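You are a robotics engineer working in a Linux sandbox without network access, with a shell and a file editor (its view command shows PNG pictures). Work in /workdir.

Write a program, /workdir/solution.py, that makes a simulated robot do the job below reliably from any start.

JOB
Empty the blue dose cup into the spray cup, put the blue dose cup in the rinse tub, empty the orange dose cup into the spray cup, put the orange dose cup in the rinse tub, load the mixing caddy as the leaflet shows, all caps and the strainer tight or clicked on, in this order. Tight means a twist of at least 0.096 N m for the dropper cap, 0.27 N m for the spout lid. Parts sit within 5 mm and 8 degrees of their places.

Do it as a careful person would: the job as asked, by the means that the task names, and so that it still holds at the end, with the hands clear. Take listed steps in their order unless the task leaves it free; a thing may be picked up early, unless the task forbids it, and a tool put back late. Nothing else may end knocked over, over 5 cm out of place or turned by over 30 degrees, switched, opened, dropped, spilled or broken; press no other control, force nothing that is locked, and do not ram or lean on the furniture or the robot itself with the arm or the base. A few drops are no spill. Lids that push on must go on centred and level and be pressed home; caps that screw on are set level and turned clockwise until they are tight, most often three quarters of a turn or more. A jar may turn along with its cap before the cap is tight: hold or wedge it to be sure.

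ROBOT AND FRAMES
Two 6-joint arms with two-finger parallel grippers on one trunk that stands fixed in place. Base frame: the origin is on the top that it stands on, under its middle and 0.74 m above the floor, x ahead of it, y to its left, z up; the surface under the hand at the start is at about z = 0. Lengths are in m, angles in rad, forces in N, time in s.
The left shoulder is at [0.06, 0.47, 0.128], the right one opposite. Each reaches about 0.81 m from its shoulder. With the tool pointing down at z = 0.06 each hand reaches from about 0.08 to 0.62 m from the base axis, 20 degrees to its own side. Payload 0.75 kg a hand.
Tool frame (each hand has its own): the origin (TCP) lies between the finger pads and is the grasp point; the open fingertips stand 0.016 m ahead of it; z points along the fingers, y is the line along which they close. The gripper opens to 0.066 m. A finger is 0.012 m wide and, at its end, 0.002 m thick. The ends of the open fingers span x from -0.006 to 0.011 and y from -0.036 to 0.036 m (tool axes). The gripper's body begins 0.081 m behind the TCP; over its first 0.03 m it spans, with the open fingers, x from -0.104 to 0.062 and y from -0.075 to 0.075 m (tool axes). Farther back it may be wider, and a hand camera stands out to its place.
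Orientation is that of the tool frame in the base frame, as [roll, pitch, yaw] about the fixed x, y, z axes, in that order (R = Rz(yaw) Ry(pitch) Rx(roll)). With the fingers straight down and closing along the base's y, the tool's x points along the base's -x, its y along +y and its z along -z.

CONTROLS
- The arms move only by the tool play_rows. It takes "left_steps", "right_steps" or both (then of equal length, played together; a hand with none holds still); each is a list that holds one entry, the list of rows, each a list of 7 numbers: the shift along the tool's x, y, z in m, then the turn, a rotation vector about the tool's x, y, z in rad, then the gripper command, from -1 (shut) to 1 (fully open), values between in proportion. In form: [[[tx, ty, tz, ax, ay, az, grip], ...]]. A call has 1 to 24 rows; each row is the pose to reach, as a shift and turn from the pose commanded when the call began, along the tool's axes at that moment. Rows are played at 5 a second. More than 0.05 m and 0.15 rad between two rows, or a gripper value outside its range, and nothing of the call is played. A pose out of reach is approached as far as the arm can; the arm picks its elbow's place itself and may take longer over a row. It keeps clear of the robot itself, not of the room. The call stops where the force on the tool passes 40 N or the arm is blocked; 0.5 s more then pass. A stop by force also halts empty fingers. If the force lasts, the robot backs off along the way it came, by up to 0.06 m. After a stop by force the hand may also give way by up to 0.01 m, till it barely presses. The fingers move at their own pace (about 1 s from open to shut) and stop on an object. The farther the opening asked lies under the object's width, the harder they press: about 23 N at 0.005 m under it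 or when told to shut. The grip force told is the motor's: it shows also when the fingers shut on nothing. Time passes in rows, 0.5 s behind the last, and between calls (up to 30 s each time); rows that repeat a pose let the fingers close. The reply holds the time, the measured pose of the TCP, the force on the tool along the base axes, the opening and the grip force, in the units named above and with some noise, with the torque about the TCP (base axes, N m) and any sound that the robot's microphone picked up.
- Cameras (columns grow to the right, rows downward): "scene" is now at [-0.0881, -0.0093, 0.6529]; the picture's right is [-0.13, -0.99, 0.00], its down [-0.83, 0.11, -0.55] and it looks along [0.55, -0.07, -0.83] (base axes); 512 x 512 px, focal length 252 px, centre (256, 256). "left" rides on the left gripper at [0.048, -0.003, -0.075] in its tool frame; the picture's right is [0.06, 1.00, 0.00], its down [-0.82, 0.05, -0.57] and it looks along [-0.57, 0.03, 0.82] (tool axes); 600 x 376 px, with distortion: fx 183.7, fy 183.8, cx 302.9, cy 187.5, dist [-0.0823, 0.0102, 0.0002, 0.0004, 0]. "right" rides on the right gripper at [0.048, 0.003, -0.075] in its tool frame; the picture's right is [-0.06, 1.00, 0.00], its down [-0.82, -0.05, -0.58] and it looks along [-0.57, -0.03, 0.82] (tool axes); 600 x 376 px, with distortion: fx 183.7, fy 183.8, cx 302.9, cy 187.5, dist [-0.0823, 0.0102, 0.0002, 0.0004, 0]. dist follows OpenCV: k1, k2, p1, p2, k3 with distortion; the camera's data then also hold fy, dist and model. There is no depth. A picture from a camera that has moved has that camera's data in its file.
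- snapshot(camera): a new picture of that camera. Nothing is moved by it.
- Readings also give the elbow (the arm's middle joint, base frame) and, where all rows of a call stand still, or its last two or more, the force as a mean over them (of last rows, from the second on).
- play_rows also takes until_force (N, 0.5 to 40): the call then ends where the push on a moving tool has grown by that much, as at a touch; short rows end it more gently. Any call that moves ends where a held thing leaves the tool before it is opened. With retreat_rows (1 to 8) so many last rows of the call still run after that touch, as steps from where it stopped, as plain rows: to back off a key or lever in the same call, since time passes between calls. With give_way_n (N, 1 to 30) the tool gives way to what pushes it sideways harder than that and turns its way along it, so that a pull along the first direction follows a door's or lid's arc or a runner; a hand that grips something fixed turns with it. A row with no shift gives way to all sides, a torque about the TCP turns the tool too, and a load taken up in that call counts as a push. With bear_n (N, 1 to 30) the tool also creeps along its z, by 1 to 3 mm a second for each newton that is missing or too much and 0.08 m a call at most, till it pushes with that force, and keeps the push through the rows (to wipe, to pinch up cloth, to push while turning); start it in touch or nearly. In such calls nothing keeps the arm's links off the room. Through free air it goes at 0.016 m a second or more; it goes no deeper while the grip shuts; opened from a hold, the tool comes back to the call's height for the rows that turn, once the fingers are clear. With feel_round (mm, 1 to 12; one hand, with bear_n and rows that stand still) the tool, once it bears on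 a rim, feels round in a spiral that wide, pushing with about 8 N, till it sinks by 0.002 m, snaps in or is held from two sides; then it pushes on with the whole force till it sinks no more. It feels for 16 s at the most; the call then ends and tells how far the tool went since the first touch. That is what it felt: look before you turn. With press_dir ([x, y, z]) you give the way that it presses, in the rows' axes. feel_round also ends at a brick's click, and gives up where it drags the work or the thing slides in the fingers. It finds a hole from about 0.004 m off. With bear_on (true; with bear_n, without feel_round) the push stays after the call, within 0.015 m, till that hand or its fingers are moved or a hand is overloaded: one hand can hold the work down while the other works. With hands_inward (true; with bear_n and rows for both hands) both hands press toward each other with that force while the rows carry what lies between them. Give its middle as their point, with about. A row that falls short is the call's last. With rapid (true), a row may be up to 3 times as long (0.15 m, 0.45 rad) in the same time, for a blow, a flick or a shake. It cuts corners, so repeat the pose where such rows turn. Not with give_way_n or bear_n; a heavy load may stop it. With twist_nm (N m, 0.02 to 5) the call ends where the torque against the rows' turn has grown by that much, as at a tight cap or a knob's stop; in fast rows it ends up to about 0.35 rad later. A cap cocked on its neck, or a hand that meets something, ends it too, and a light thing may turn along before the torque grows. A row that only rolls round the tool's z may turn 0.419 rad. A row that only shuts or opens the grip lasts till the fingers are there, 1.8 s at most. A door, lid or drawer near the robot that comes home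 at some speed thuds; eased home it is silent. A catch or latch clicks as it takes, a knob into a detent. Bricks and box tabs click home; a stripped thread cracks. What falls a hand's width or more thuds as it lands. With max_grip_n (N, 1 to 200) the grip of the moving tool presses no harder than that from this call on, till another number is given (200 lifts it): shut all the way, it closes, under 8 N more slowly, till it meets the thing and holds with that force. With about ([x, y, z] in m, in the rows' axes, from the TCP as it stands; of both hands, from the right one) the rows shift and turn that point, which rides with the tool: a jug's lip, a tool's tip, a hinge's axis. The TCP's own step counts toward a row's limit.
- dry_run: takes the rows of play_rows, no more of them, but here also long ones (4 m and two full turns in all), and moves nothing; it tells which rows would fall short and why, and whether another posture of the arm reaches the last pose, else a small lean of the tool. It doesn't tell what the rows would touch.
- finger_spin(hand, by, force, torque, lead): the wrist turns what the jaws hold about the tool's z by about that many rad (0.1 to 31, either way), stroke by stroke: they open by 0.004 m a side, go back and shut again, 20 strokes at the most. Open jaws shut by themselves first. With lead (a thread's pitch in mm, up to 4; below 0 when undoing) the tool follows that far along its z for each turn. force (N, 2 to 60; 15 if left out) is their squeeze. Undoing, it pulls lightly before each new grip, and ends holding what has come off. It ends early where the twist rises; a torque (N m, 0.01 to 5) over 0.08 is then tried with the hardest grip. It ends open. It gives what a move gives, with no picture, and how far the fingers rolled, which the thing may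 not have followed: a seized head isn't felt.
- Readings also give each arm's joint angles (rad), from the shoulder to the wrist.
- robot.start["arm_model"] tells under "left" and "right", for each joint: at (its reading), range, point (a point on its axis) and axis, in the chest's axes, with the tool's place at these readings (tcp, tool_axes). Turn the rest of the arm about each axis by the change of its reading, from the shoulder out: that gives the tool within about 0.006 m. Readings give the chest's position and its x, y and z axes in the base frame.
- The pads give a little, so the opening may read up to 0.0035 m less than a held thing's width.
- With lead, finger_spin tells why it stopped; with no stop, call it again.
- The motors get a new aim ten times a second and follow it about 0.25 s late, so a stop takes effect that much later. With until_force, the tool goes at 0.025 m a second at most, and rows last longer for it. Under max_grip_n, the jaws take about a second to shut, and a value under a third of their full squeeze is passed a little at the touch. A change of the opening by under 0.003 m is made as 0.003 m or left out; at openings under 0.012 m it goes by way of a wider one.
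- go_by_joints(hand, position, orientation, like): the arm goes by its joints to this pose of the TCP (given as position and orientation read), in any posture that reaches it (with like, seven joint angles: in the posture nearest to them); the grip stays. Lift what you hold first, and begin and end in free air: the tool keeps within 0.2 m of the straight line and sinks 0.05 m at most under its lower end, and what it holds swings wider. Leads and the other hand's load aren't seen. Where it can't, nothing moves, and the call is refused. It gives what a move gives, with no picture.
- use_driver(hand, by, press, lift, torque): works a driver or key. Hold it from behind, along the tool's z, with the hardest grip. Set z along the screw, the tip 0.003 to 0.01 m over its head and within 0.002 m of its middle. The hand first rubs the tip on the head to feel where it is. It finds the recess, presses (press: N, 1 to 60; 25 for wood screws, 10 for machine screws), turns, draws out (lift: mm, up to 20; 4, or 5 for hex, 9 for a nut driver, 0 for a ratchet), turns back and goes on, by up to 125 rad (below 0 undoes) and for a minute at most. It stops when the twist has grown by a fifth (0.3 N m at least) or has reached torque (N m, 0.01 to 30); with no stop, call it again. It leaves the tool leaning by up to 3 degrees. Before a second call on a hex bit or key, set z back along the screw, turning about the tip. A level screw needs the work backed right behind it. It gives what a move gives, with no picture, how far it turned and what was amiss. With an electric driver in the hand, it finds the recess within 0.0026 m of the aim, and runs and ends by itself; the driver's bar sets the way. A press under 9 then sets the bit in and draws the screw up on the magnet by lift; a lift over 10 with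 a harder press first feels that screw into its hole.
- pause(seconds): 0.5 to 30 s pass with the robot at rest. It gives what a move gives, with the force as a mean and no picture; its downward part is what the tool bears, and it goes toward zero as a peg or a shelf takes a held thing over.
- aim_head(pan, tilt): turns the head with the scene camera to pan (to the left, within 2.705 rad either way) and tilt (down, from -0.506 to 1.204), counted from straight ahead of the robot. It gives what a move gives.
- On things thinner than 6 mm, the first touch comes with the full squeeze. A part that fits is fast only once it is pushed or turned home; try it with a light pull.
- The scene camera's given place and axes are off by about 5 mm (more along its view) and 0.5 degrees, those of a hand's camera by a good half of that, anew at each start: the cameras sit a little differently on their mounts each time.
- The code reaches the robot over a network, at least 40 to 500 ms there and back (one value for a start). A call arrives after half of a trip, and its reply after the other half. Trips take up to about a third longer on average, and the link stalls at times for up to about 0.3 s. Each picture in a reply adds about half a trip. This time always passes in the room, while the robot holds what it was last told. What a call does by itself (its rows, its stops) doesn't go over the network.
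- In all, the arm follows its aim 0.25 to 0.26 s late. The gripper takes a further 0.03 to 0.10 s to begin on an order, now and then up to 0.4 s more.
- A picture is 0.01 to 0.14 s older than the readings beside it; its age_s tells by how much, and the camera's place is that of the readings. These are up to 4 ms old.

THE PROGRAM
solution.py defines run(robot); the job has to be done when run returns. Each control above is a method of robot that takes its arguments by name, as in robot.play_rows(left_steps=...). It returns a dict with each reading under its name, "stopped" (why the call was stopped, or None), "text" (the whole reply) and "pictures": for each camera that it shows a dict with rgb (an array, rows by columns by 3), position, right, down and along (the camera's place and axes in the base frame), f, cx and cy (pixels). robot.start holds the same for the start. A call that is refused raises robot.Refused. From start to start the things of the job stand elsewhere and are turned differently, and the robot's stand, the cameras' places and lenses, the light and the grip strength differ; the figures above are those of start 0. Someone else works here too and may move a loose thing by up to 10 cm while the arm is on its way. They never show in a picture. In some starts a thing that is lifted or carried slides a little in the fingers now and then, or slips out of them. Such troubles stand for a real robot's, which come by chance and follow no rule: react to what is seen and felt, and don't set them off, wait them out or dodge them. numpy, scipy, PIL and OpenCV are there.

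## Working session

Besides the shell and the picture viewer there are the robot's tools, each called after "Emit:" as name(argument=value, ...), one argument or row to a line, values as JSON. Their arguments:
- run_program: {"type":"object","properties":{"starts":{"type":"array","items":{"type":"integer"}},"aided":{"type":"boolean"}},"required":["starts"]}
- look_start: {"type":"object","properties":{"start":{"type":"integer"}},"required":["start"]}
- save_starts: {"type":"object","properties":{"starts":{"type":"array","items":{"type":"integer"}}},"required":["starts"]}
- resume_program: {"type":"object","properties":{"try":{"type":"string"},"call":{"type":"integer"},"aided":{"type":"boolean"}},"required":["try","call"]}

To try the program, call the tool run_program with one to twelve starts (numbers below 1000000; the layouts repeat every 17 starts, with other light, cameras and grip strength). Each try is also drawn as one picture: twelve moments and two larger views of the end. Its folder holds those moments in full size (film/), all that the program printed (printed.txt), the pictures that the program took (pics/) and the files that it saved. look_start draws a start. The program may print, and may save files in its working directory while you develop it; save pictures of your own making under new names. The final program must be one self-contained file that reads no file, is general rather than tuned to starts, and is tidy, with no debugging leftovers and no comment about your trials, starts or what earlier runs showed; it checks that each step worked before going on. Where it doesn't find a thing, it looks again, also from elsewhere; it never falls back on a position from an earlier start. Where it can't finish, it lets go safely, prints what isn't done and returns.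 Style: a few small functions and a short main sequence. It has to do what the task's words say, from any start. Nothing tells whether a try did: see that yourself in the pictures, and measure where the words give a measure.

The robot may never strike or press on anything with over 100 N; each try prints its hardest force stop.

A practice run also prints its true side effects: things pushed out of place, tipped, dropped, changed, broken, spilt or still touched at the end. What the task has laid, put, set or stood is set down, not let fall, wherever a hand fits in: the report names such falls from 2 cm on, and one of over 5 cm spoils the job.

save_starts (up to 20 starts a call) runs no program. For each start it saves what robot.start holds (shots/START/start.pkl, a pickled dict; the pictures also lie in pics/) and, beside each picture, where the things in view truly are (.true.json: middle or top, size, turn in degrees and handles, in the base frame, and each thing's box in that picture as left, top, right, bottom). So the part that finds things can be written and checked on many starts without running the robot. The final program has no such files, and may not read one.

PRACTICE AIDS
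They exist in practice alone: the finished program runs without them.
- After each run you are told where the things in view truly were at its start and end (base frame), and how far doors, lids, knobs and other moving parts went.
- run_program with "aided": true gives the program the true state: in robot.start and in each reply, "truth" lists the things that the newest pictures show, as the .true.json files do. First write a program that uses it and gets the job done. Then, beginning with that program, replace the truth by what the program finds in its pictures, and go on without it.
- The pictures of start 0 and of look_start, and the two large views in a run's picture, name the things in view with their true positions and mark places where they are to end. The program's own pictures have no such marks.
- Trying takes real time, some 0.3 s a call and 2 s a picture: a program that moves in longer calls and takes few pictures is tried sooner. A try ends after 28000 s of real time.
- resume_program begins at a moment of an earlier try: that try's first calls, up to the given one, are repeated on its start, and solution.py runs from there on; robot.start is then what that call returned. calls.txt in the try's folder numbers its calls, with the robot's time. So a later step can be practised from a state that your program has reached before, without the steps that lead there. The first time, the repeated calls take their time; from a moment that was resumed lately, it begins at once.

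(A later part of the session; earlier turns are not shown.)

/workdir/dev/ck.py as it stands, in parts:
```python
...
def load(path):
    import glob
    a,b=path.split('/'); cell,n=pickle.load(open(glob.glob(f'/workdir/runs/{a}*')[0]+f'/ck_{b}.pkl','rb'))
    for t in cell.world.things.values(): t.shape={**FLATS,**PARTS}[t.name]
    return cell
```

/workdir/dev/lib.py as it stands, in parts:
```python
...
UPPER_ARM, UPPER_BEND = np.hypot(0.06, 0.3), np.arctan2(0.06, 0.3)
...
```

```bash
cd /workdir/runs/021_start0; cat out.txt | cut -c1-200
```

```text
[ 141] take_for  reducer function
[ 141]   pick  reducer Hold
[ 143]     look right dtool [-0.9 -1.  -0.4] 
[ 146]     settle right calls 3 err [-1.2 -0.5 -0.3] [-0. -4. -0.]
[ 147]     look right dtool [ 0.1  0.1 -0. ] 
[ 151]     settle right calls 4 err [ 0.2 -0.2 -1.2] [-1. -1.  0.]
[ 152]     fingers right (0,200) -> 0.0221 23.5 moved [ 0.1 -0.2 -0.1]
[ 154]     look right dtool [ 0.4 -0.3  0.1] reded:88(1.3,0.5)
[ 154] set_down  reducer seat(caddy,[ 0.377 -0.017  0.008])
[ 156]   look right dtool [-0.1 -0.4  0.9] reded:41
[ 161]   settle right calls 5 err [-0.2 -0.  -0.1] [ 0. -1.  3.]
[ 163]   look left dtool [ 0.9 -0.8  0.9] reded:42
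[ 169]   settle right calls 6 err [1.1 0.5 0.8] [-1.  6.  0.]
[ 174]   look right dtool [ 0.1 -0.3  0. ] reded:90(6.4,1.4)
[ 176]   settle right calls 2 err [0.5 0.5 0.8] [-0. -1.  1.]
[ 178]   look left dtool [ 0.3 -1.6  0.3] reded:96
[ 184]   settle right calls 6 err [-0.  -1.7 -1.2] [ 1. -1. -1.]
[ 187] miss [2.4824 3.1555 0.9266] ([0.375, -0.019, 0.082], -177.0, 1, [0.008, 0.157])
[ 187] let_go  reducer
[ 189]   fingers right (0.0412) -> 0.041 0.2 moved [-0.2  0.2 -0.6]
[ 191]   look right dtool [ 0.3 -0.3 -0.1] reded:89(2.7,0.8)
[ 191] miss [1.0502 0.9041 0.3641] ([0.375, -0.019, 0.082], -176.0, 0, [0.008, 0.156]) ([0.336, -0.1, 0.016], -90.0, 0, [0.0, 0.032])
[ 194] CHECKPOINT reducer call 194
[ 194] take_for  gloss function
[ 194]   pick  gloss Hold
[ 196]     look right dtool [-0.4 -1.2 -0.4] 
[ 197]     settle right calls 1 err [ 0.7 -0.5  0.8] [ 1. -0.  3.]
[ 198]     look right dtool [-0.5 -0.4  0.3] leaea:52
[ 201]     settle right calls 3 err [-0.3 -0.4 -0.6] [ 2. -1. -6.]
[ 202]     fingers right (0,200) -> 0.0202 23.0 moved [-0.1 -0.5 -0.2]
[ 204]     look right dtool [-0.6 -0.3 -0.2] leaea:46 glog:79(1.7,0.9)
[ 204] set_down  gloss seat(caddy,[ 0.377 -0.103  0.008])
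[ 206]   look right dtool [0.  0.3 0.3] glog:87
[ 207]   settle right calls 1 err [ 0.1  0.4 -0. ] [-1.  2.  0.]
[ 210]   look left dtool [-0.4 -1.1 -0.2] leaea:15 glog:55
[ 216]   settle right calls 6 err [-0.9  0.1 -0.3] [-1. -6.  1.]
[ 219] miss [0.2693 0.55   1.3635] ([0.374, -0.106, 0.067], -57.0, 1, [0.008, 0.127])
[ 219] let_go  gloss
[ 221]   fingers right (0.0392) -> 0.0391 0.1 moved [ 0.  -0.1 -0.2]
[ 223]   look right dtool [-0.2 -0.3  0.1] glog:85(2.1,0.1)
[ 223] miss [-0.726  -0.9771  0.2168] ([0.373, -0.106, 0.067], -56.0, 0, [0.008, 0.126]) ([0.336, -0.1, 0.016], -90.0, 0, [0.0, 0.032])
[ 226] CHECKPOINT gloss call 226
[ 226] take_for  paint function
[ 226]   pick  paint Hold
[ 228]     look right dtool [-0.2 -0.3 -0.5] 
[ 230]     settle right calls 2 err [ 0.2  1.1 -0.5] [ 1. -2.  1.]
[ 231]     look right dtool [-0.6 -0.3  0.3] 
[ 233]     settle right calls 2 err [ 0.1 -0.1  1.1] [3. 2. 2.]
[ 234]     fingers right (0,200) -> 0.0178 23.1 moved [-0.3 -0.  -0.3]
[ 236]     look right dtool [-0.7  0.2 -0.4] leaea:38 paip:86(1.1,0.5)
[ 236] set_down  paint seat(caddy,[ 0.377 -0.178  0.008])
[ 238]   look right dtool [-0.1 -0.7  0.3] paip:86
[ 244]   settle right calls 6 err [ 0.2  1.3 -0.1] [0. 1. 2.]
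[ 247]   look left dtool [-0.  -0.6 -0.5] leaea:0 paip:52
[ 253]   settle right calls 6 err [ 0.6 -0.2 -0.8] [ 1. -2. -1.]
[ 256] miss [2.6154 0.9116 0.8707] ([0.376, -0.18, 0.057], -34.0, 1, [0.008, 0.106])
[ 256] let_go  paint
[ 258]   fingers right (0.0372) -> 0.0377 0.0 moved [-0.4 -0.1 -0.4]
[ 260]   look right dtool [-0.2 -0.2  0.3] paip:91(2.8,0.3) dusst:51
[ 260] miss [ 1.1475 -1.4026  0.3682] ([0.375, -0.181, 0.057], -34.0, 0, [0.008, 0.105]) ([0.336, -0.1, 0.016], -90.0, 0, [0.0, 0.032])
[ 263] CHECKPOINT paint call 263
[ 263] take_for  orange cap function
[ 263]   pick  orange cap Hold
[ 265]     look right dtool [ 0.2  0.1 -0.2] 
[ 267]     settle right calls 2 err [ 0.8 -1.1  1.4] [-1.  2. -3.]
[ 268]     look right dtool [-0.6 -0.3  0.1] 
[ 269]     settle right calls 1 err [-0.1 -0.3 -0.5] [-1.  1. -2.]
[ 270]     fingers right (0,200) -> 0.0283 22.7 moved [-0.6 -0.2 -0.3]
[ 272]     look right dtool [-0.4 -0.1  0.3] orage:81
[ 272] set_down  orange cap seat(reducer,[ 0.378 -0.017  0.151])
[ 275]   look right dtool [-0.2 -0.7  0.1] orage:88
[ 281]   settle right calls 6 err [-0.8  0.9  1.9] [ 0. -1. -1.]
[ 283]   look left dtool [ 1.   1.7 -0.6] orage:88
[ 289]   settle right calls 6 err [-0.  -1.1  1.2] [1. 3. 4.]
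[ 290] miss [-0.9811  0.0461 -1.5878] ([0.375, -0.02, 0.159], 62.0, 0, [0.149, 0.169])
[ 290] let_go  orange cap
[ 292]   fingers right (0.0473) -> 0.0475 0.0 moved [-0.3 -0.3  0.9]
[ 294]   look right dtool [-0.2 -0.1  0. ] orage:95(3.4,0.7)
[ 294] miss [-0.7323 -0.0061 -4.961 ] ([0.375, -0.019, 0.155], 61.0, 0, [0.145, 0.164]) ([0.375, -0.019, 0.082], -176.0, 0, [0.008, 0.156])
[ 296] CHECKPOINT cap call 296
```

```bash
cd /workdir/dev; export OMP_NUM_THREADS=1; cat > f1.py <<'E'
from dv import *
import glob
def moves(pats):
    M=[]
    for p in pats:
        for f in sorted(glob.glob(f'/workdir/runs/{p}*/moves.pkl')):
            with open(f,'rb') as h:
                while True:
                    try: M.append((f.split('/')[3],)+pickle.load(h))
                    except EOFError: break
    return M
def nominal(q,way,le):
    sh=max(0.030*np.sin(q[1]+q[2])+0.036*np.sin(q[1]+UPPER_BEND),0.008)
    return np.array([0,-0.001-sh/2,-0.006,0,0,0])+le[0]+way*(np.array([0.0035,sh/2-0.001,0.012,0.003,0.005,0.004])+le[1])
if __name__=='__main__':
  for run,arm,q0,wp,q1,le,held in moves(['021'])[8:48]:
    q=wp[-1]; d=q-q0; way=np.sign(d)*(np.abs(d)>np.array([.5,.7,.7,1,1,2])*.001)
    f=lambda v:' '.join(f'{x:4.0f}' for x in v*1000)
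    print(arm[0],len(held),'d',f(d.clip(-.099,.099)),'| err',f(q1-q),'| cmd-q1',f(q+nominal(q,way,le)-q1),'| le',f(le[0][1:3]),f(le[1][1:3]))
E
python3 f1.py
```

```text
r 1 d    0  -14  -50    1   64   -1 | err    0   -1   -1   -0    1    2 | cmd-q1    0  -40  -14   -1    0   -1 | le   -3    1   -1   -2
r 1 d   99   99  -99   39   99  -99 | err   -2    2    1   -1    4   -2 | cmd-q1    7   -9  -16    2   -3   -0 | le   -3    1   -2   -2
r 1 d    3  -13   60   -1  -58    2 | err    1    1    3   -1   -1   -1 | cmd-q1    5  -57    2    0   -3    5 | le   -4    1   -2   -2
r 1 d   -1   -1   -3    1    1    1 | err   -3   -1   -1    1    2   -2 | cmd-q1   -1  -55  -15   -2   -2    4 | le   -4   -1   -2   -3
r 1 d    3    1    1   -1   -2    2 | err    2   -2   12   -2   -4    3 | cmd-q1    4   -6   -9   -1   -0   -1 | le   -4   -0   -2   -3
r 1 d   -2    2  -12    2    4   -3 | err    0    0   -0    1    4    2 | cmd-q1   -3   -7  -20    2   -2   -2 | le   -3   -6   -2   -3
r 1 d   -0   -0    0   -1   -4   -2 | err   -0    0   -1    0   -0    3 | cmd-q1    1  -31  -10   -0   -4   -1 | le   -3   -5   -2   -3
l 0 d  -99   99   99  -99  -99   79 | err    0   -5    0    9    1   -5 | cmd-q1   -2    0    6  -14   -3    9 | le   -1    2   -2   -2
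r 1 d    0   -1   13    0  -11   -2 | err   -0   -1   -3   -0    5    0 | cmd-q1    1  -54    1    0  -10   -2 | le   -3   -5   -2   -3
r 1 d    0    1    3    0   -5   -0 | err    1   -2    1   -1   -3    4 | cmd-q1   -0   -5   -1    1   -5   -2 | le   -3   -4   -2   -2
r 1 d   -1    2   -1    1    3   -4 | err   -2    4  -13    4    5   -2 | cmd-q1   -0  -10   -7   -2   -6   -0 | le   -2   -4   -2   -3
r 1 d    2   -4   13   -4   -5    2 | err    0    1    4   -2   -3   -1 | cmd-q1    5  -56    0   -1   -5    3 | le   -4    1   -3   -3
r 1 d   -0   -1   -4    2    3    1 | err    0    0   -8    1   -2    1 | cmd-q1    2  -55   -7   -1   -0    1 | le   -4   -1   -2   -3
r 1 d   -0   -0    8   -1    2   -1 | err    1    1    1   -0    4    1 | cmd-q1    1  -33    5   -2   -5    1 | le   -4    3   -2   -3
r 1 d    2    9  -99   -3   99    2 | err    2    3   -5   -1    3    1 | cmd-q1    3  -12   -7   -1   -6    4 | le   -4    2   -2   -3
r 1 d   -2  -25   28    2  -29    0 | err    0    9   -4    2   -2    2 | cmd-q1   -2  -65   12   -2   -6   -1 | le   -6    5   -3   -3
r 1 d   -0   -9    4   -2    2   -2 | err    1   -2    7    0   -5    2 | cmd-q1    0  -59    4   -2    2   -3 | le  -10    7   -1   -2
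l 0 d  -52  -45   17   15  -26   99 | err    0    0    8   -5   -6   13 | cmd-q1   -2  -39   -3   10    3   -6 | le    1    2   -1   -3
r 1 d   -0    3    4   -0   -5   -1 | err    2   -5   11   -3    0    3 | cmd-q1   -1   -7   -4    1   -6   -3 | le   -9    4   -2   -3
r 1 d   -2    5  -11    3   -0   -3 | err    2   -0   -5   -3    4    4 | cmd-q1   -4   -9  -11    1   -8   -6 | le   -6   -1   -1   -3
r 1 d   -2    0    5    3   -4   -4 | err   -1   -1   -0   -0    6   -0 | cmd-q1   -2  -33    4    0  -12   -4 | le   -6    1   -1   -3
r 1 d    1    1    0    0   -6    0 | err    1    2   -2    1   -1   -2 | cmd-q1    3  -11   -3   -1   -8    1 | le   -6    1   -1   -3
r 1 d   -1   -2    2   -1    1    2 | err   -3   -2    2    1    3   -2 | cmd-q1    0  -58    2   -2   -4    5 | le   -7    1   -1   -3
r 1 d    3    2   -2   -1   -3    2 | err   -3   -1   -2    0    2   -4 | cmd-q1    7   -9  -13   -2  -12    4 | le   -6    0   -1   -3
r 0 d   -1  -48  -49   -0   97    0 | err    3   -4  -14   -3    4    1 | cmd-q1   -3  -53    1    2   -7   -1 | le   -6    1   -1   -3
l 0 d   99  -99  -99   99   99  -99 | err    9    1    4    4    1    3 | cmd-q1   -4  -18  -20    3    3   -6 | le    1   -2   -1   -3
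r 0 d  -99  -99   99   -1   99   99 | err    1    1    8   -1   -7    2 | cmd-q1   -3  -22    3   -0    1    2 | le   -4    8   -2   -3
r 0 d   99   99   99  -12  -99  -32 | err    8  -10    2   -1   -4    4 | cmd-q1   -4    2    5   -1   -6   -9 | le   -5    4   -2   -3
r 0 d   -4   33   80    1  -99    2 | err   -1   -2    4   -1   -3    2 | cmd-q1   -4    0    2    1   -5   -0 | le    0    3    1   -3
r 0 d    3   22   44    1  -67    1 | err   -3    1   -2    0   -0   -7 | cmd-q1    3   -1    6   -1   -6    3 | le    1    1    1   -3
r 0 d    3   -1    2   -0    0    7 | err   -1   -1    4   -2   -1   -4 | cmd-q1    3  -29    2    2   -2    5 | le    0    2    1   -3
r 0 d    1    1   -4    2    1    4 | err   -0   -0   -2   -2    1   -5 | cmd-q1    3   -0  -13    2   -3    8 | le    1    0    0   -3
r 1 d    0  -22  -47    0   70   -0 | err    3    3   -1   -2    0    3 | cmd-q1   -3  -32  -13    2    0   -2 | le    1    1    1   -3
r 1 d   99   99  -99  -12   99  -34 | err   -1    0    5    1    1   -2 | cmd-q1    4   -2  -18   -2   -1   -3 | le   -0    1    1   -3
r 1 d    1    2   38   -2  -45    2 | err    0    1   -2    1    2    1 | cmd-q1    3   -2    5   -2   -8    1 | le   -1   -1    1   -2
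l 0 d  -99   99  -99   99  -99  -99 | err   -6    3   -3   -6    4   -2 | cmd-q1    1   -4  -17   10   -5   -3 | le    1   -3   -1   -2
r 1 d   -0    2   11   -0  -12   -0 | err   -1    9   -2    3   -3   -1 | cmd-q1    1  -11    6   -4   -4    2 | le   -1    0    1   -2
r 1 d    1   -9    2   -3    3    1 | err   -2   -6    5    2    0   -1 | cmd-q1    5  -50    1   -4   -1    3 | le   -5    1   -1   -1
r 1 d    2    6   -5   -2   -0    1 | err   -1    1   -7   -1    0    0 | cmd-q1    5   -7   -9   -2   -3    1 | le   -2   -1   -2   -2
r 1 d    1   -1    7    1   -0   -0 | err   -1   -0    0    0   -2    0 | cmd-q1    6  -29    5    0   -1    1 | le   -2    2   -2   -3
```

```bash
cd /workdir; wc -l src/*.py; cat src/p1_geometry.py
```

```text
  146 src/p1_geometry.py
  169 src/p2_shapes.py
   59 src/p2b_things.py
  163 src/p3_vision.py
  389 src/p4_world.py
  201 src/p5_motion.py
   96 src/p6_looking.py
  314 src/p7_handling.py
   65 src/p8_closing.py
 1602 total
"""Pours both dose cups into the spray cup, rinses them and loads the mixing caddy.

All things are known by their shapes and colours. One Kalman filter holds their poses together with
the errors of the arms and cameras, and each picture corrects it through the outlines that it shows.
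Grips, paths and pours are chosen by trying many of them against that model.
"""
from contextlib import suppress
from dataclasses import dataclass
from functools import lru_cache
from itertools import chain, islice

import cv2
import numpy as np
from scipy.ndimage import gaussian_filter1d
from scipy.spatial import ConvexHull
from scipy.spatial.transform import Rotation

MM = 0.001
DEG = np.pi / 180
X, Y, Z = 0, 1, 2
UP = np.array([0.0, 0.0, 1.0])


class Trouble(Exception):
    """A step did not work."""


# ---------------------------------------------------------------- poses (4 x 4, single or stacked)

def shift(x=0.0, y=0.0, z=0.0):
    place = np.stack(np.broadcast_arrays(x, y, z), -1)
    pose = np.tile(np.eye(4), place.shape[:-1] + (1, 1))
    pose[..., :3, 3] = place
    return pose


def turn(axis, angle):
    pose = np.tile(np.eye(4), np.shape(angle) + (1, 1))
    i, j = (axis + 1) % 3, (axis + 2) % 3
    pose[..., i, i] = pose[..., j, j] = np.cos(angle)
    pose[..., j, i], pose[..., i, j] = np.sin(angle), -np.sin(angle)
    return pose


def pose_of(place, rotation):
    pose = shift(*np.moveaxis(np.asarray(place, float), -1, 0))
    pose[..., :3, :3] = rotation
    return pose


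def nudge(step):
    """The pose that a shift and a rotation vector make."""
    step = np.asarray(step, float)
    return pose_of(step[..., :3], Rotation.from_rotvec(step[..., 3:]).as_matrix())


def inverse(pose):
    back = np.swapaxes(pose[..., :3, :3], -1, -2)
    return pose_of(-(back @ pose[..., :3, 3:])[..., 0], back)


def gap(start, end):
    """Shift and rotation vector from one pose to another, in the axes of the first."""
    step = inverse(start) @ end
    return np.concatenate([step[..., :3, 3], Rotation.from_matrix(step[..., :3, :3]).as_rotvec()], -1)


def carry(pose, points):
    return points @ np.swapaxes(pose[..., :3, :3], -1, -2) + pose[..., None, :3, 3]


def adjoint(pose):
    """Takes a small step in the axes of this pose to the same step in the axes of its parent."""
    rotation = pose[:3, :3]
    return np.block([[rotation, np.cross(pose[:3, 3], rotation.T).T], [np.zeros((3, 3)), rotation]])


def norm(vectors):
    return np.sqrt(np.einsum("...i,...i", vectors, vectors))


def unit(vectors):
    return vectors / (norm(vectors)[..., None] + 1e-12)


def along(place, axis, toward=(0.6, 0.64, 0.48)):
    """The pose at a place with its z along an axis and its x as near to a direction as can be."""
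    axis = np.broadcast_to(unit(np.asarray(axis, float)), np.shape(place))
    side = unit(np.cross(axis, toward))
    return pose_of(place, np.stack([np.cross(side, axis), side, axis], -1))


def tilt_of(pose):
    return np.arccos(np.clip(pose[..., 2, 2], -1, 1))


def grid(*axes):
    return np.stack(np.meshgrid(*axes, indexing="ij"), -1).reshape(-1, len(axes))


# ---------------------------------------------------------------- the arms' build

SHOULDERS = {"left": (0.06, 0.47, 0.128), "right": (0.06, -0.47, 0.128)}
JOINT_SIGNS = {"left": np.array([-1, 1, 1, -1, 1, -1]), "right": np.ones(6)}
UPPER_ARM, UPPER_BEND = np.hypot(0.06, 0.3), np.arctan2(0.06, 0.3)
FOREARM, HAND = 0.3, 0.1997
JOINTS_LOW = np.array([-2.6, -1.7, 0.5, -2.9, 0.2, -2.95])
JOINTS_HIGH = np.array([2.6, 1.17, 3.0, 2.9, 2.14, 2.95])
OPENING = 0.066


def camera_mount(side):
    sign = 1 if side == "right" else -1
    rotation = Rotation.from_euler("xyz", [-35.1, 0, 90 + sign * 3.43], degrees=True)
    return pose_of([0.0477, sign * 0.0028, -0.0748], rotation.as_matrix())


def link_poses(q):
    """Poses of elbow, wrist and tool, seen from the shoulder."""
    q = np.moveaxis(q, -1, 0)
    elbow = turn(Z, q[0]) @ turn(Y, q[1]) @ shift(0.06, 0, 0.3) @ turn(Y, q[2])
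    wrist = elbow @ shift(z=FOREARM) @ turn(Z, q[3]) @ turn(Y, q[4])
    return elbow, wrist, wrist @ turn(Z, q[5]) @ shift(z=HAND)


def joints_for(tool):
    """Joint angles, with the elbow up, for tool poses seen from the shoulder; a straight arm if too far."""
    wrist = tool[..., :3, 3] - HAND * tool[..., :3, 2]
    waist = np.arctan2(wrist[..., 1], wrist[..., 0])
    cosine = (norm(wrist) ** 2 - UPPER_ARM ** 2 - FOREARM ** 2) / (2 * UPPER_ARM * FOREARM)
    bend = np.arccos(np.clip(cosine, -1, 1))
    lean = (np.arctan2(norm(wrist[..., :2]), wrist[..., 2])
            - np.arctan2(FOREARM * np.sin(bend), UPPER_ARM + FOREARM * np.cos(bend)))
    rest = turn(Y, -lean - bend) @ turn(Z, -waist) @ tool
    return np.stack([waist, lean - UPPER_BEND, bend + UPPER_BEND, np.arctan2(rest[..., 1, 2], rest[..., 0, 2]),
                     tilt_of(rest), np.arctan2(rest[..., 2, 1], -rest[..., 2, 0])], -1)


def gravity_loads(q):
    """How hard the arm's own weight pulls on each joint, about 1 at the most."""
    upper, fore = q[..., 1] + UPPER_BEND, q[..., 1] + q[..., 2]
    sin_roll, cos_roll, sin_pitch, cos_pitch = np.sin(q[..., 3]), np.cos(q[..., 3]), np.sin(q[..., 4]), np.cos(q[..., 4])
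    hand = np.cos(fore) * cos_roll * sin_pitch + np.sin(fore) * cos_pitch
    return np.stack([0 * fore, 0.5 * np.sin(upper) + 0.4 * np.sin(fore) + 0.1 * hand,
                     0.78 * np.sin(fore) + 0.22 * hand, -np.sin(fore) * sin_roll * sin_pitch,
                     np.sin(fore) * cos_roll * cos_pitch + np.cos(fore) * sin_pitch, 0 * fore], -1)
```

```bash
cd /workdir; cat src/p2_shapes.py src/p2b_things.py
```

```text
# ---------------------------------------------------------------- shapes

GROUND, TABLE, WOOD, BLACK, GREY, SLATE, WHITE, ORANGE, BLUE, SKY, YELLOW, RED, PURPLE, CLEAR, OTHER = range(15)
EDGE = np.dtype([("point", float, 3), ("tangent", float, 3), ("outward", float, 3),
                 ("inner", int), ("outer", int), ("liquid", bool)])


def edges(point, tangent, outward, inner, outer):
    """Points of an outline with the colours on both sides."""
    found = np.zeros(len(point), EDGE)
    for field, value in zip(EDGE.names, (point, tangent, outward, inner, outer)):
        found[field] = value
    return found


def circle(count):
    angle = np.arange(count) * 2 * np.pi / count
    return np.stack([np.cos(angle), np.sin(angle), 0 * angle], -1)


class Lathe:
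    """A round shape with its foot at z = 0.

    The profile runs up the outside as (radius, height, rounding, colour from here on), in mm.
    """

    CELL, BORDER = 0.25 * MM, 0.05

    def __init__(self, *profile):
        corners = np.array([row[:2] for row in profile], float) * MM
        rings = [(*corners[0], profile[0][3], False)]
        for i, (_, _, rounding, colour) in enumerate(profile[1:-1], 1):
            before, after = unit(corners[i] - corners[i - 1]), unit(corners[i + 1] - corners[i])
            marked = colour != rings[-1][2] or (before @ after < 0.7 and rounding < 2)
            if rounding:
                start, end = corners[i] - rounding * MM * before, corners[i] + rounding * MM * after
                middle = 0.2 * (start + end) + 0.6 * corners[i]
                rings += [(*start, rings[-1][2], False), (*middle, colour, marked), (*end, colour, False)]
            else:
                rings.append((*corners[i], colour, marked))
        rings.append((*corners[-1], OTHER, False))
        self.r, self.z, self.colours, self.marked = map(np.array, zip(*rings))
        self.radius, self.height = self.r.max(), self.z.max()
        self.middle, self.reach = UP * self.height / 2, np.hypot(self.radius, self.height / 2)
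        storeys = np.linspace(0, self.height, int(self.height / 0.012) + 2)[1:-1]
        r, z = np.r_[self.r, np.interp(storeys, self.z, self.r)], np.r_[self.z, storeys]
        self.skin = (r[:, None, None] * circle(12) + z[:, None, None] * UP).reshape(-1, 3)
        self.field = self.distance_map()
        self.opaque = self

    def distance_map(self):
        cells = np.stack([self.r, self.z + self.BORDER], -1) / self.CELL
        size = (np.array([self.height + 2 * self.BORDER, self.radius + self.BORDER]) / self.CELL).astype(int)
        solid = cv2.fillPoly(np.zeros(size, np.uint8), [cells.round().astype(np.int32)], 1)
        return self.CELL * (cv2.distanceTransform(1 - solid, cv2.DIST_L2, 5) - cv2.distanceTransform(solid, cv2.DIST_L2, 5))

    def distance(self, points):
        rows = np.clip((points[..., 2] + self.BORDER) / self.CELL + 0.5, 0, self.field.shape[0] - 1)
        columns = np.minimum(norm(points[..., :2]) / self.CELL + 0.5, self.field.shape[1] - 1)
        return self.field[rows.astype(int), columns.astype(int)]

    def outline(self, eye):
        """Rims, creases and side lines as an eye sees them, the hidden ones included."""
        step = unit(np.stack([np.diff(self.r), np.diff(self.z)], -1))
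        radial = circle(48)
        points = self.r[:, None, None] * radial + self.z[:, None, None] * UP
        runs = step[:, :1, None] * radial + step[:, 1:, None] * UP
        normals = step[:, 1:, None] * radial - step[:, :1, None] * UP
        facing = (normals * (eye - points[:-1])).sum(-1) > 0
        convex = step[:-1, 0] * step[1:, 1] - step[:-1, 1] * step[1:, 0] > -1e-6
        below, above = facing[:-1], facing[1:]
        i, k = np.nonzero(((below != above) & convex[:, None]) | (below & above & self.marked[1:-1, None]))
        from_below = below[i, k]
        rims = edges(points[i + 1, k], np.cross(UP, radial[k]), np.where(from_below[:, None], runs[i, k], -runs[i + 1, k]),
                     self.colours[i + ~from_below], np.where(from_below & above[i, k], self.colours[i + 1], OTHER))
        return np.concatenate([rims, self.side_lines(eye, step)])

    def facing(self, poses, eye):
        """The same poses, spun so that their x points toward the eye."""
        return along(poses[:, :3, 3], poses[:, :3, 2], eye - poses[:, :3, 3])

    def side_lines(self, eye, step):
        way = np.r_[0, np.cumsum(np.hypot(np.diff(self.r), np.diff(self.z)))]
        spots = np.arange(MM, way[-1], min(self.radius / 8, 3 * MM))
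        band = np.searchsorted(way, spots) - 1
        r, z, (dr, dz) = np.interp(spots, way, self.r), np.interp(spots, way, self.z), step[band].T
        cosine = (r + dr * (eye[2] - z) / np.maximum(dz, 1e-6)) / (norm(eye[:2]) + 1e-9)
        seen = np.tile(np.nonzero((dz > 0.3) & (np.abs(cosine) < 0.97))[0], 2)
        angle = np.arctan2(eye[1], eye[0]) + np.arccos(cosine[seen]) * np.repeat([1, -1], len(seen) // 2)
        radial = np.stack([np.cos(angle), np.sin(angle), 0 * angle], -1)
        r, z, dr, dz = (value[seen, None] for value in (r, z, dr, dz))
        return edges(r * radial + z * UP, dr * radial + dz * UP, dz * radial - dr * UP, self.colours[band[seen]], OTHER)


class ClearCup(Lathe):
    """A cup of which mostly the white paint in it shows."""

    def __init__(self, radius, height, level):
        super().__init__((0, 0, 0, CLEAR), (radius, 0, 1, CLEAR), (radius, height, 0, CLEAR), (0, height, 0, CLEAR))
        self.opaque = Lathe((0, 0, 0, WHITE), (radius - 0.3, 0, 2, WHITE), (radius - 0.3, level, 0, WHITE), (0, level, 0, WHITE))

    def outline(self, eye):
        paint, wall = self.opaque.outline(eye), super().outline(eye)
        depth = self.opaque.height - paint["point"][:, 2]
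        paint["liquid"] = depth < 1e-6
        return np.concatenate([paint[paint["liquid"] | (depth > 0.006)], wall[wall["point"][:, 2] > self.opaque.height + 0.015]])


class Block:
    """A shape between two level rectangles, each given as (z, x from, x to, y from, y to) in mm."""

    def __init__(self, low, high, top=BLACK, side=BLACK, holes=(), spacing=22):
        self.corners = MM * np.array([[(x0, y0, z), (x1, y0, z), (x1, y1, z), (x0, y1, z)] for z, x0, x1, y0, y1 in (low, high)])
        points = self.corners.reshape(-1, 3)
        self.planes = np.unique(ConvexHull(points).equations.round(6) + 0.0, axis=0)
        self.middle, self.height = points.mean(0), high[0] * MM
        self.reach = norm(points - self.middle).max()
        self.top, self.side, self.holes, self.colours = top, side, holes, np.array([top])
        self.skin = self.surface_points(np.multiply(spacing, MM))
        self.opaque = self

    def surface_points(self, spacing):
        size = np.ptp(self.corners.reshape(-1, 3), axis=0)
        shares = grid(*(np.linspace(0, 1, int(count) + 2) for count in size / spacing))
        shares = shares[(shares % 1 == 0).any(-1)]
        low, high = ((1 - shares) * level[0] + shares * level[2] for level in self.corners)
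        return low + shares[:, 2:] * (high - low)

    def distance(self, points):
        distance = (self.planes[:, :3] @ points.reshape(-1, 3).T + self.planes[:, 3:]).max(0).reshape(points.shape[:-1])
        for x, y, radius, floor in self.holes:
            distance = np.maximum(distance, np.minimum(radius - norm(points[..., :2] - (x, y)), points[..., 2] - floor))
        return distance

    def facing(self, poses, eye):
        return poses

    def outline(self, eye):
        found = []
        for i in range(4):
            (low_from, high_from), (low_to, high_to) = self.corners[:, i], self.corners[:, (i + 1) % 4]
            tangent = unit(low_to - low_from)
            slope = unit(np.cross(np.cross(tangent, high_from - low_from), tangent))
            facing = np.cross(tangent, slope) @ (eye - low_from) > 0
            lines = [(high_from, high_to, np.cross(tangent, UP), self.top, self.side if facing else OTHER)]
            for start, end, outward, inner, outer in lines + [(low_from, low_to, -slope, self.side, OTHER)] * bool(facing):
                points = np.linspace(start, end, int(norm(end - start) / (6 * MM)) + 2)[1:-1]
                found.append(edges(points, tangent, outward, inner, outer))
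        for x, y, radius, _ in self.holes:
            radial = circle(32)
            found.append(edges((x, y, self.height) + radius * radial, np.cross(UP, radial), -radial, self.top, self.side))
        return np.concatenate(found)


class Tub(Block):
    """An open box."""

    def __init__(self, length, width, height, wall, colour):
        super().__init__(*levels(length, width, 0, height), colour, colour)
        self.hollow = Block(*levels(length - 2 * wall, width - 2 * wall, wall, 3 * height))

    def distance(self, points):
        return np.maximum(super().distance(points), -self.hollow.distance(points))


def levels(length, width, *heights):
    return [(z, -length / 2, length / 2, -width / 2, width / 2) for z in heights]


def dose_cup(colour):
    return Lathe((0, 0, 0, colour), (14, 0, 0.5, colour), (17.6, 44, 0, colour), (0, 44, 0, colour))


def bottle(radius, shoulder, neck_foot, neck_radius, collar_top, height, colour, collar, *labels):
    return Lathe((0, 0, 0, colour), (radius, 0, 2.5, colour), *((radius, z, 0, band) for z, band in labels),
                 (radius, shoulder, 3, colour), (neck_radius, neck_foot, 0, collar), (neck_radius, collar_top, 0, colour),
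                 (neck_radius, height, 0.3, colour), (0, height, 0, colour))


def cap(radius, height, colour):
    return Lathe((0, 0, 0, colour), (radius, 0, 0.3, colour), (radius, height, 1, colour), (0, height, 0, colour))


HOLES = {"reducer": (0.038, 0.080, 0.0265, 0.008), "gloss": (0.038, -0.005, 0.022, 0.008),
         "paint": (0.038, -0.080, 0.019, 0.008), "spray cup": (-0.038, 0.0, 0.027, 0.008)}
FLATS = {
    "caddy": Block(*levels(160, 250, 0, 32), SLATE, BLACK, tuple(HOLES.values())),
    "cup board": Block(*levels(250, 180, 0, 8), WOOD, WOOD),
    "bottle board": Block(*levels(250, 160, 0, 8), WOOD, WOOD),
    "rinse tub": Tub(160, 90, 22, 4, PURPLE),
    "leaflet": Block((0, 0, 190, -210, 210), (266, 130, 134, -210, 210), WHITE, WHITE),
}
PARTS = {
    "reducer": bottle(25.6, 122.3, 128.5, 11.6, 137.7, 148, WHITE, ORANGE, (40, GREY), (100, WHITE)),
    "gloss": bottle(21.1, 92.4, 98.5, 10.6, 107.8, 118, SKY, BLUE, (31.5, GREY), (70, SKY)),
    "paint": bottle(18.1, 70.5, 77.5, 9.6, 86.5, 97, WHITE, BLACK),
    "spray cup": ClearCup(26, 82, 44),
    "blue dose cup": dose_cup(BLUE),
    "orange dose cup": dose_cup(ORANGE),
    "spout lid": Lathe((0, 0, 0, GREY), (29.9, 0, 0.5, GREY), (29.9, 13.8, 1, GREY), (20, 13.8, 0, GREY), (16, 20, 0, GREY),
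                       (10, 20, 0, GREY), (10, 34, 0.3, GREY), (6.5, 34, 0, BLACK), (0, 34, 0, BLACK)),
    "orange cap": cap(14.65, 19, ORANGE),
    "blue cap": cap(13.65, 19, BLUE),
    "black cap": cap(12.65, 19, BLACK),
    "dust cap": cap(13.7, 28.3, RED),
    "strainer": Lathe((0, 0, 0, YELLOW), (6.1, 0, 0.5, YELLOW), (6.1, 13.3, 0, YELLOW), (8.5, 13.3, 0, YELLOW),
                      (8.5, 22.3, 0.3, YELLOW), (0, 22.3, 0, YELLOW)),
}
DOSE_CUPS = ("blue dose cup", "orange dose cup")
OPEN_CUPS = (*DOSE_CUPS, "spray cup")
FINGERS = [(sign, Block((z0, x0, x1, *sorted((sign * y0, sign * y1))), (z1, x2, x3, *sorted((sign * y2, sign * y3))), spacing=spacing))
           for sign in (1, -1) for z0, x0, x1, y0, y1, z1, x2, x3, y2, y3, spacing in
           ((-45, -23, 25, 6, 27, 16, -3, 10.5, 0, 3, (30, 30, 7)), (-78, -24, 24, 6, 28, -45, -23, 25, 6, 27, 25))]
HAND_BLOCKS = [Block((z0, x0, x1, -half, half), (z1, x2, x3, -half, half)) for z0, x0, x1, z1, x2, x3, half in
               ((-97, -28, 28, -77, -28, 28, 75), (-133, -80, -25, -113, -111, -25, 22), (-113, -111, -70, -94, -104, -96, 22),
                (-93, 28, 63, -72, 28, 63, 12), (-130, -37, 20, -97, -37, 20, 20), (-215, -32, 36, -130, -36, 38, 36))]
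FOREARM_BLOCK = Block((-30, -28, 28, -36, 36), (325, -28, 28, -36, 36), spacing=35)
UPPER_ARM_BLOCK = Block((0, -25, 25, -45, 45), (320, -25, 80, -45, 45), spacing=30)
PEDESTAL = Lathe((0, 0, 0, BLACK), (110, 0, 0, BLACK), (110, 16, 0, BLACK), (72, 16, 0, BLACK), (72, 160, 0, BLACK), (0, 160, 0, BLACK))
POLE_FOOT, POLE = cap(52, 30, SLATE), Block((0, -34, 34, -30, 30), (560, -125, -80, -24, 24))
FIXTURES = [(PEDESTAL, shift(*place[:2])) for place in SHOULDERS.values()] + [(POLE_FOOT, shift()), (POLE, shift())]
TABLE_LOW, TABLE_HIGH = np.array([-0.04, -0.70]), np.array([0.72, 0.54])
FLOOR_HEIGHTS = {"caddy": 0.032, "cup board": 0.008, "bottle board": 0.008, "rinse tub": 0.004}
STANDING_OR_LYING = ((False, [0]), (True, np.arange(0, 360, 15) * DEG))
WAYS_TO_REST = {**{name: ((False, np.arange(-24, 25, 4) * DEG),) for name in FLATS},
                "rinse tub": ((False, np.arange(-90, 90, 6) * DEG),), "spout lid": STANDING_OR_LYING[:1]}
```

```bash
cd /workdir; cat src/p3_vision.py
```

```text
# ---------------------------------------------------------------- pictures

TABLE_RGB = np.array([119, 148, 127], np.float32)
# Ranges of hue, saturation and brightness, in the light that gives the table TABLE_RGB.
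PALETTE = (
    (TABLE, (-170, -120), (0.045, 0.14), (-0.9, 0.4)),
    (GROUND, (-170, -120), (0.05, 0.14), (-0.8, 0.4)),
    (GROUND, (-65, -25), (0.06, 0.16), (-0.6, 0.4)),
    (WOOD, (-65, -25), (0.045, 0.14), (-1.3, 0.35)),
    (BLACK, (-360, 360), (-1, 0.045), (-9, -0.35)),
    (BLACK, (-360, 360), (-1, 0.11), (-9, -0.95)),
    (GREY, (-360, 360), (-1, 0.042), (-9, 0.2)),
    (GREY, (-360, 360), (-1, 0.11), (-9, -0.95)),
    (SLATE, (-360, 360), (-1, 0.035), (-0.55, 0.0)),
    (WHITE, (-360, 360), (-1, 0.045), (-0.12, 9)),
    (ORANGE, (-62, -20), (0.165, 1), (-9, 9)),
    (BLUE, (98, 142), (0.115, 1), (-9, 0.5)),
    (BLUE, (95, 155), (0.06, 1), (-9, -0.5)),
    (SKY, (100, 170), (0.025, 0.22), (-0.45, 9)),
    (YELLOW, (-108, -66), (0.12, 1), (-0.9, 9)),
    (RED, (-14, 14), (0.16, 1), (-9, 9)),
    (PURPLE, (42, 88), (0.07, 1), (-9, 0.4)),
)


@lru_cache
def colour_table():
    """How surely each shade is each colour, from 0 to 1."""
    red, green, blue = grid(*[np.arange(80) * 4.0 + 2] * 3).T
    total = red + green + blue + 30
    features = (np.arctan2(blue - green, red - green) / DEG, np.hypot(blue - green, red - green) / total,
                np.log(total / (TABLE_RGB.sum() + 30)))
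    table = np.zeros((len(total), OTHER + 1), np.float32)
    for colour, *ranges in PALETTE:
        inside = [np.clip(0.5 + np.minimum(value - low, high - value) / blur, 0, 1)
                  for value, (low, high), blur in zip(features, ranges, (12, 0.025, 0.2))]
        table[:, colour] = np.maximum(table[:, colour], np.prod(inside, 0))
    return table


def shade_of(rgb):
    cell = np.clip(rgb / 4, 0, 79).astype(np.int32)
    return (cell[..., 0] * 80 + cell[..., 1]) * 80 + cell[..., 2]


class View:
    """A picture with the camera that took it and the robot's parts as they stood."""

    def __init__(self, camera, picture, robot_bodies):
        self.camera, self.rgb, self.robot_bodies = camera, picture["rgb"], robot_bodies
        axes = Rotation.from_matrix(np.stack([picture["right"], picture["down"], picture["along"]], -1))
        self.setting = camera.setting(pose_of(picture["position"], axes.as_matrix()))
        self.focal = np.array([picture["f"], picture.get("fy", picture["f"])])
        self.centre = np.array([picture["cx"], picture["cy"]]) - 0.5
        self.lens = picture.get("dist", np.zeros(5))
        pixels = self.rgb[::2, ::2].reshape(-1, 3).astype(np.float32)
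        table = pixels[(pixels[:, 1] > 1.15 * pixels[:, 0]) & (pixels[:, 1] > 1.08 * pixels[:, 2]) & (pixels[:, 1] > 50)]
        if len(table) > 1500:
            camera.gain = TABLE_RGB / np.median(table, 0)
        self.gain, self.shades = camera.gain, shade_of(self.rgb * camera.gain)
        self.refresh()

    def refresh(self):
        self.pose = self.camera.camera_at(self.setting)
        self.eye = self.pose[:3, 3]

    def twists(self):
        return self.camera.belief.twists(self.camera.slot, lambda errors: self.camera.camera_at(self.setting, errors))

    def project(self, points):
        """Pixels of points, and whether they lie in the picture."""
        x, y, depth = (self.pose[:3, :3].T @ (points - self.eye).reshape(-1, 3).T).reshape(3, *points.shape[:-1])
        x, y = x / np.maximum(depth, 1e-3), y / np.maximum(depth, 1e-3)
        (k1, k2, p1, p2), square = self.lens[:4], x * x + y * y
        scale = 1 + square * (k1 + k2 * square) + 2 * (p2 * x + p1 * y)
        column = (x * scale + square * p2) * self.focal[0] + self.centre[0]
        row = (y * scale + square * p1) * self.focal[1] + self.centre[1]
        inside = (column > 3) & (row > 3) & (column < self.rgb.shape[1] - 4) & (row < self.rgb.shape[0] - 4) & (square < 5)
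        return np.stack([column, row], -1).clip(-100, 1000), inside

    def shades_at(self, points):
        pixels, inside = self.project(points)
        cells = (pixels * inside[..., None] + 0.5).astype(int)
        return self.shades[cells[..., 1], cells[..., 0]], inside

    def strips(self, pixels, normals, offsets):
        """The colours along a line across each outline point."""
        lines = pixels[:, None] + offsets[:, None] * normals[:, None]
        image, sideways = self.rgb.astype(np.float32), normals[:, None, ::-1] * (1, -1)
        return sum(cv2.remap(image, (lines + k * sideways).astype(np.float32), None, cv2.INTER_CUBIC, borderMode=cv2.BORDER_REPLICATE)
                   for k in (-1, 0, 1)) * (self.gain / 3)


def hidden(eye, points, bodies, margin):
    """Whether the lines of sight to points pass through one of the bodies, or nearer to it than the margin."""
    length, rays = norm(points - eye), unit(points - eye)
    blocked = np.zeros(len(points), bool)
    for shape, pose in bodies:
        middle = pose[:3, :3] @ shape.opaque.middle + pose[:3, 3] - eye
        nearest = rays @ middle
        half = np.sqrt(np.maximum((shape.opaque.reach + margin) ** 2 - middle @ middle + nearest ** 2, 0))
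        start, end = np.maximum(nearest - half, 0), np.minimum(nearest + half, length - 2 * MM)
        near = np.nonzero((start < end) & ~blocked)[0]
        if not len(near):
            continue
        way = np.linspace(start[near], end[near], 24, axis=-1)
        distance = shape.opaque.distance(carry(inverse(pose), eye + way[..., None] * rays[near, None]))
        blocked[near] = (distance < np.minimum(0.1 * (length[near, None] - way) - 0.8 * MM, margin)).any(-1)
    return blocked


def find_edges(view, outline, pixels, normals, reach):
    """For each outline point: how far out along its normal the fitting edge lies, and how sure that is."""
    offsets = np.arange(-np.ceil(reach.max()) - 4, np.ceil(reach.max()) + 4.1, 0.5)
    strips = view.strips(pixels, normals, offsets)
    strength = 2 * norm(gaussian_filter1d(strips, 1.2, axis=1, order=1))
    inner = gaussian_filter1d(colour_table()[shade_of(strips), outline["inner"][:, None]], 1.0, axis=1)
    before, behind = np.roll(inner, 4, 1), np.roll(inner, -4, 1)
    clear, crease = (outline["inner"] == CLEAR)[:, None], (outline["inner"] == outline["outer"])[:, None]
    fine = np.clip((5 - reach[:, None]) / 2.5, 0, 1)
    colours = np.where(crease, 0, np.maximum(before - behind, 0)) + fine * np.where(clear, 0.5, 0.08 + 0.3 * before)
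    peak = (strength >= np.roll(strength, 1, 1)) & (strength >= np.roll(strength, -1, 1)) & (np.abs(offsets) <= reach[:, None])
    sureness = peak * np.clip((strength - 2) / 6, 0, 1) * colours
    best = (sureness * np.sqrt(np.minimum(strength, 25)) * np.exp(-(offsets / reach[:, None]) ** 2)).argmax(1).clip(1, len(offsets) - 2)
    rows = np.arange(len(best))
    left, middle, right = (strength[rows, best + k] for k in (-1, 0, 1))
    between = np.clip((left - right) / np.minimum(left - 2 * middle + right, -1e-6), -1, 1)
    return offsets[best] + 0.25 * between, np.minimum(sureness[rows, best], 1)


@lru_cache(None)
def sketch(shape, direction):
    """Pairs of points just inside and outside a shape's outline, and its colour there, from a rough direction."""
    eye = shape.middle + 0.4 * unit(np.array(direction) + 0.01)
    outline = shape.outline(eye)
    outline = outline[(outline["inner"] != outline["outer"]) & (outline["inner"] != CLEAR)]
    outline = outline[~hidden(eye, outline["point"], [(shape, np.eye(4))], -0.5 * MM)]
    outline = outline[np.linspace(0, len(outline) - 1, min(len(outline), int(24 + 400 * shape.reach))).astype(int)]
    sight = unit(outline["point"] - eye)
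    across = unit(np.cross(outline["tangent"], sight))
    across *= np.sign((across * outline["outward"]).sum(-1, keepdims=True)) * np.clip(shape.reach / 5, 3 * MM, 4.5 * MM)
    return np.stack([outline["point"] - across, outline["point"] + across], 1), outline["inner"]


def resemblance(view, shape, poses):
    """How well a picture shows a shape at each of many poses, 1 at best; the more poses, the fewer points."""
    stride = 1 + min(len(poses) // 700, 3)
    poses = shape.facing(poses, view.eye)
    eyes = carry(inverse(poses), view.eye[None])[:, 0]
    directions = np.round(4 * unit(eyes - shape.middle)).astype(int)
    groups, scores = directions @ (100, 10, 1), np.zeros(len(poses))
    for group in np.unique(groups):
        members = groups == group
        direction = directions[members.argmax()]
        pairs, colours = (values[::stride] for values in sketch(shape, tuple(direction)))
        shades, inside = view.shades_at(carry(poses[members], pairs.swapaxes(0, 1)[:, None]))
        inner, outer = colour_table()[shades, colours]
        ground_inside, ground_outside = colour_table()[shades, np.where(colours == WOOD, TABLE, GROUND)]
        votes = inner * (1 - 0.85 * outer) + 0.45 * (1 - inner) * ((1 - ground_inside) * ground_outside - ground_inside)
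        scores[members] = (inside.all(0) * votes).sum(-1) / np.maximum(inside.all(0).sum(-1), 0.6 * len(colours))
    return scores
```

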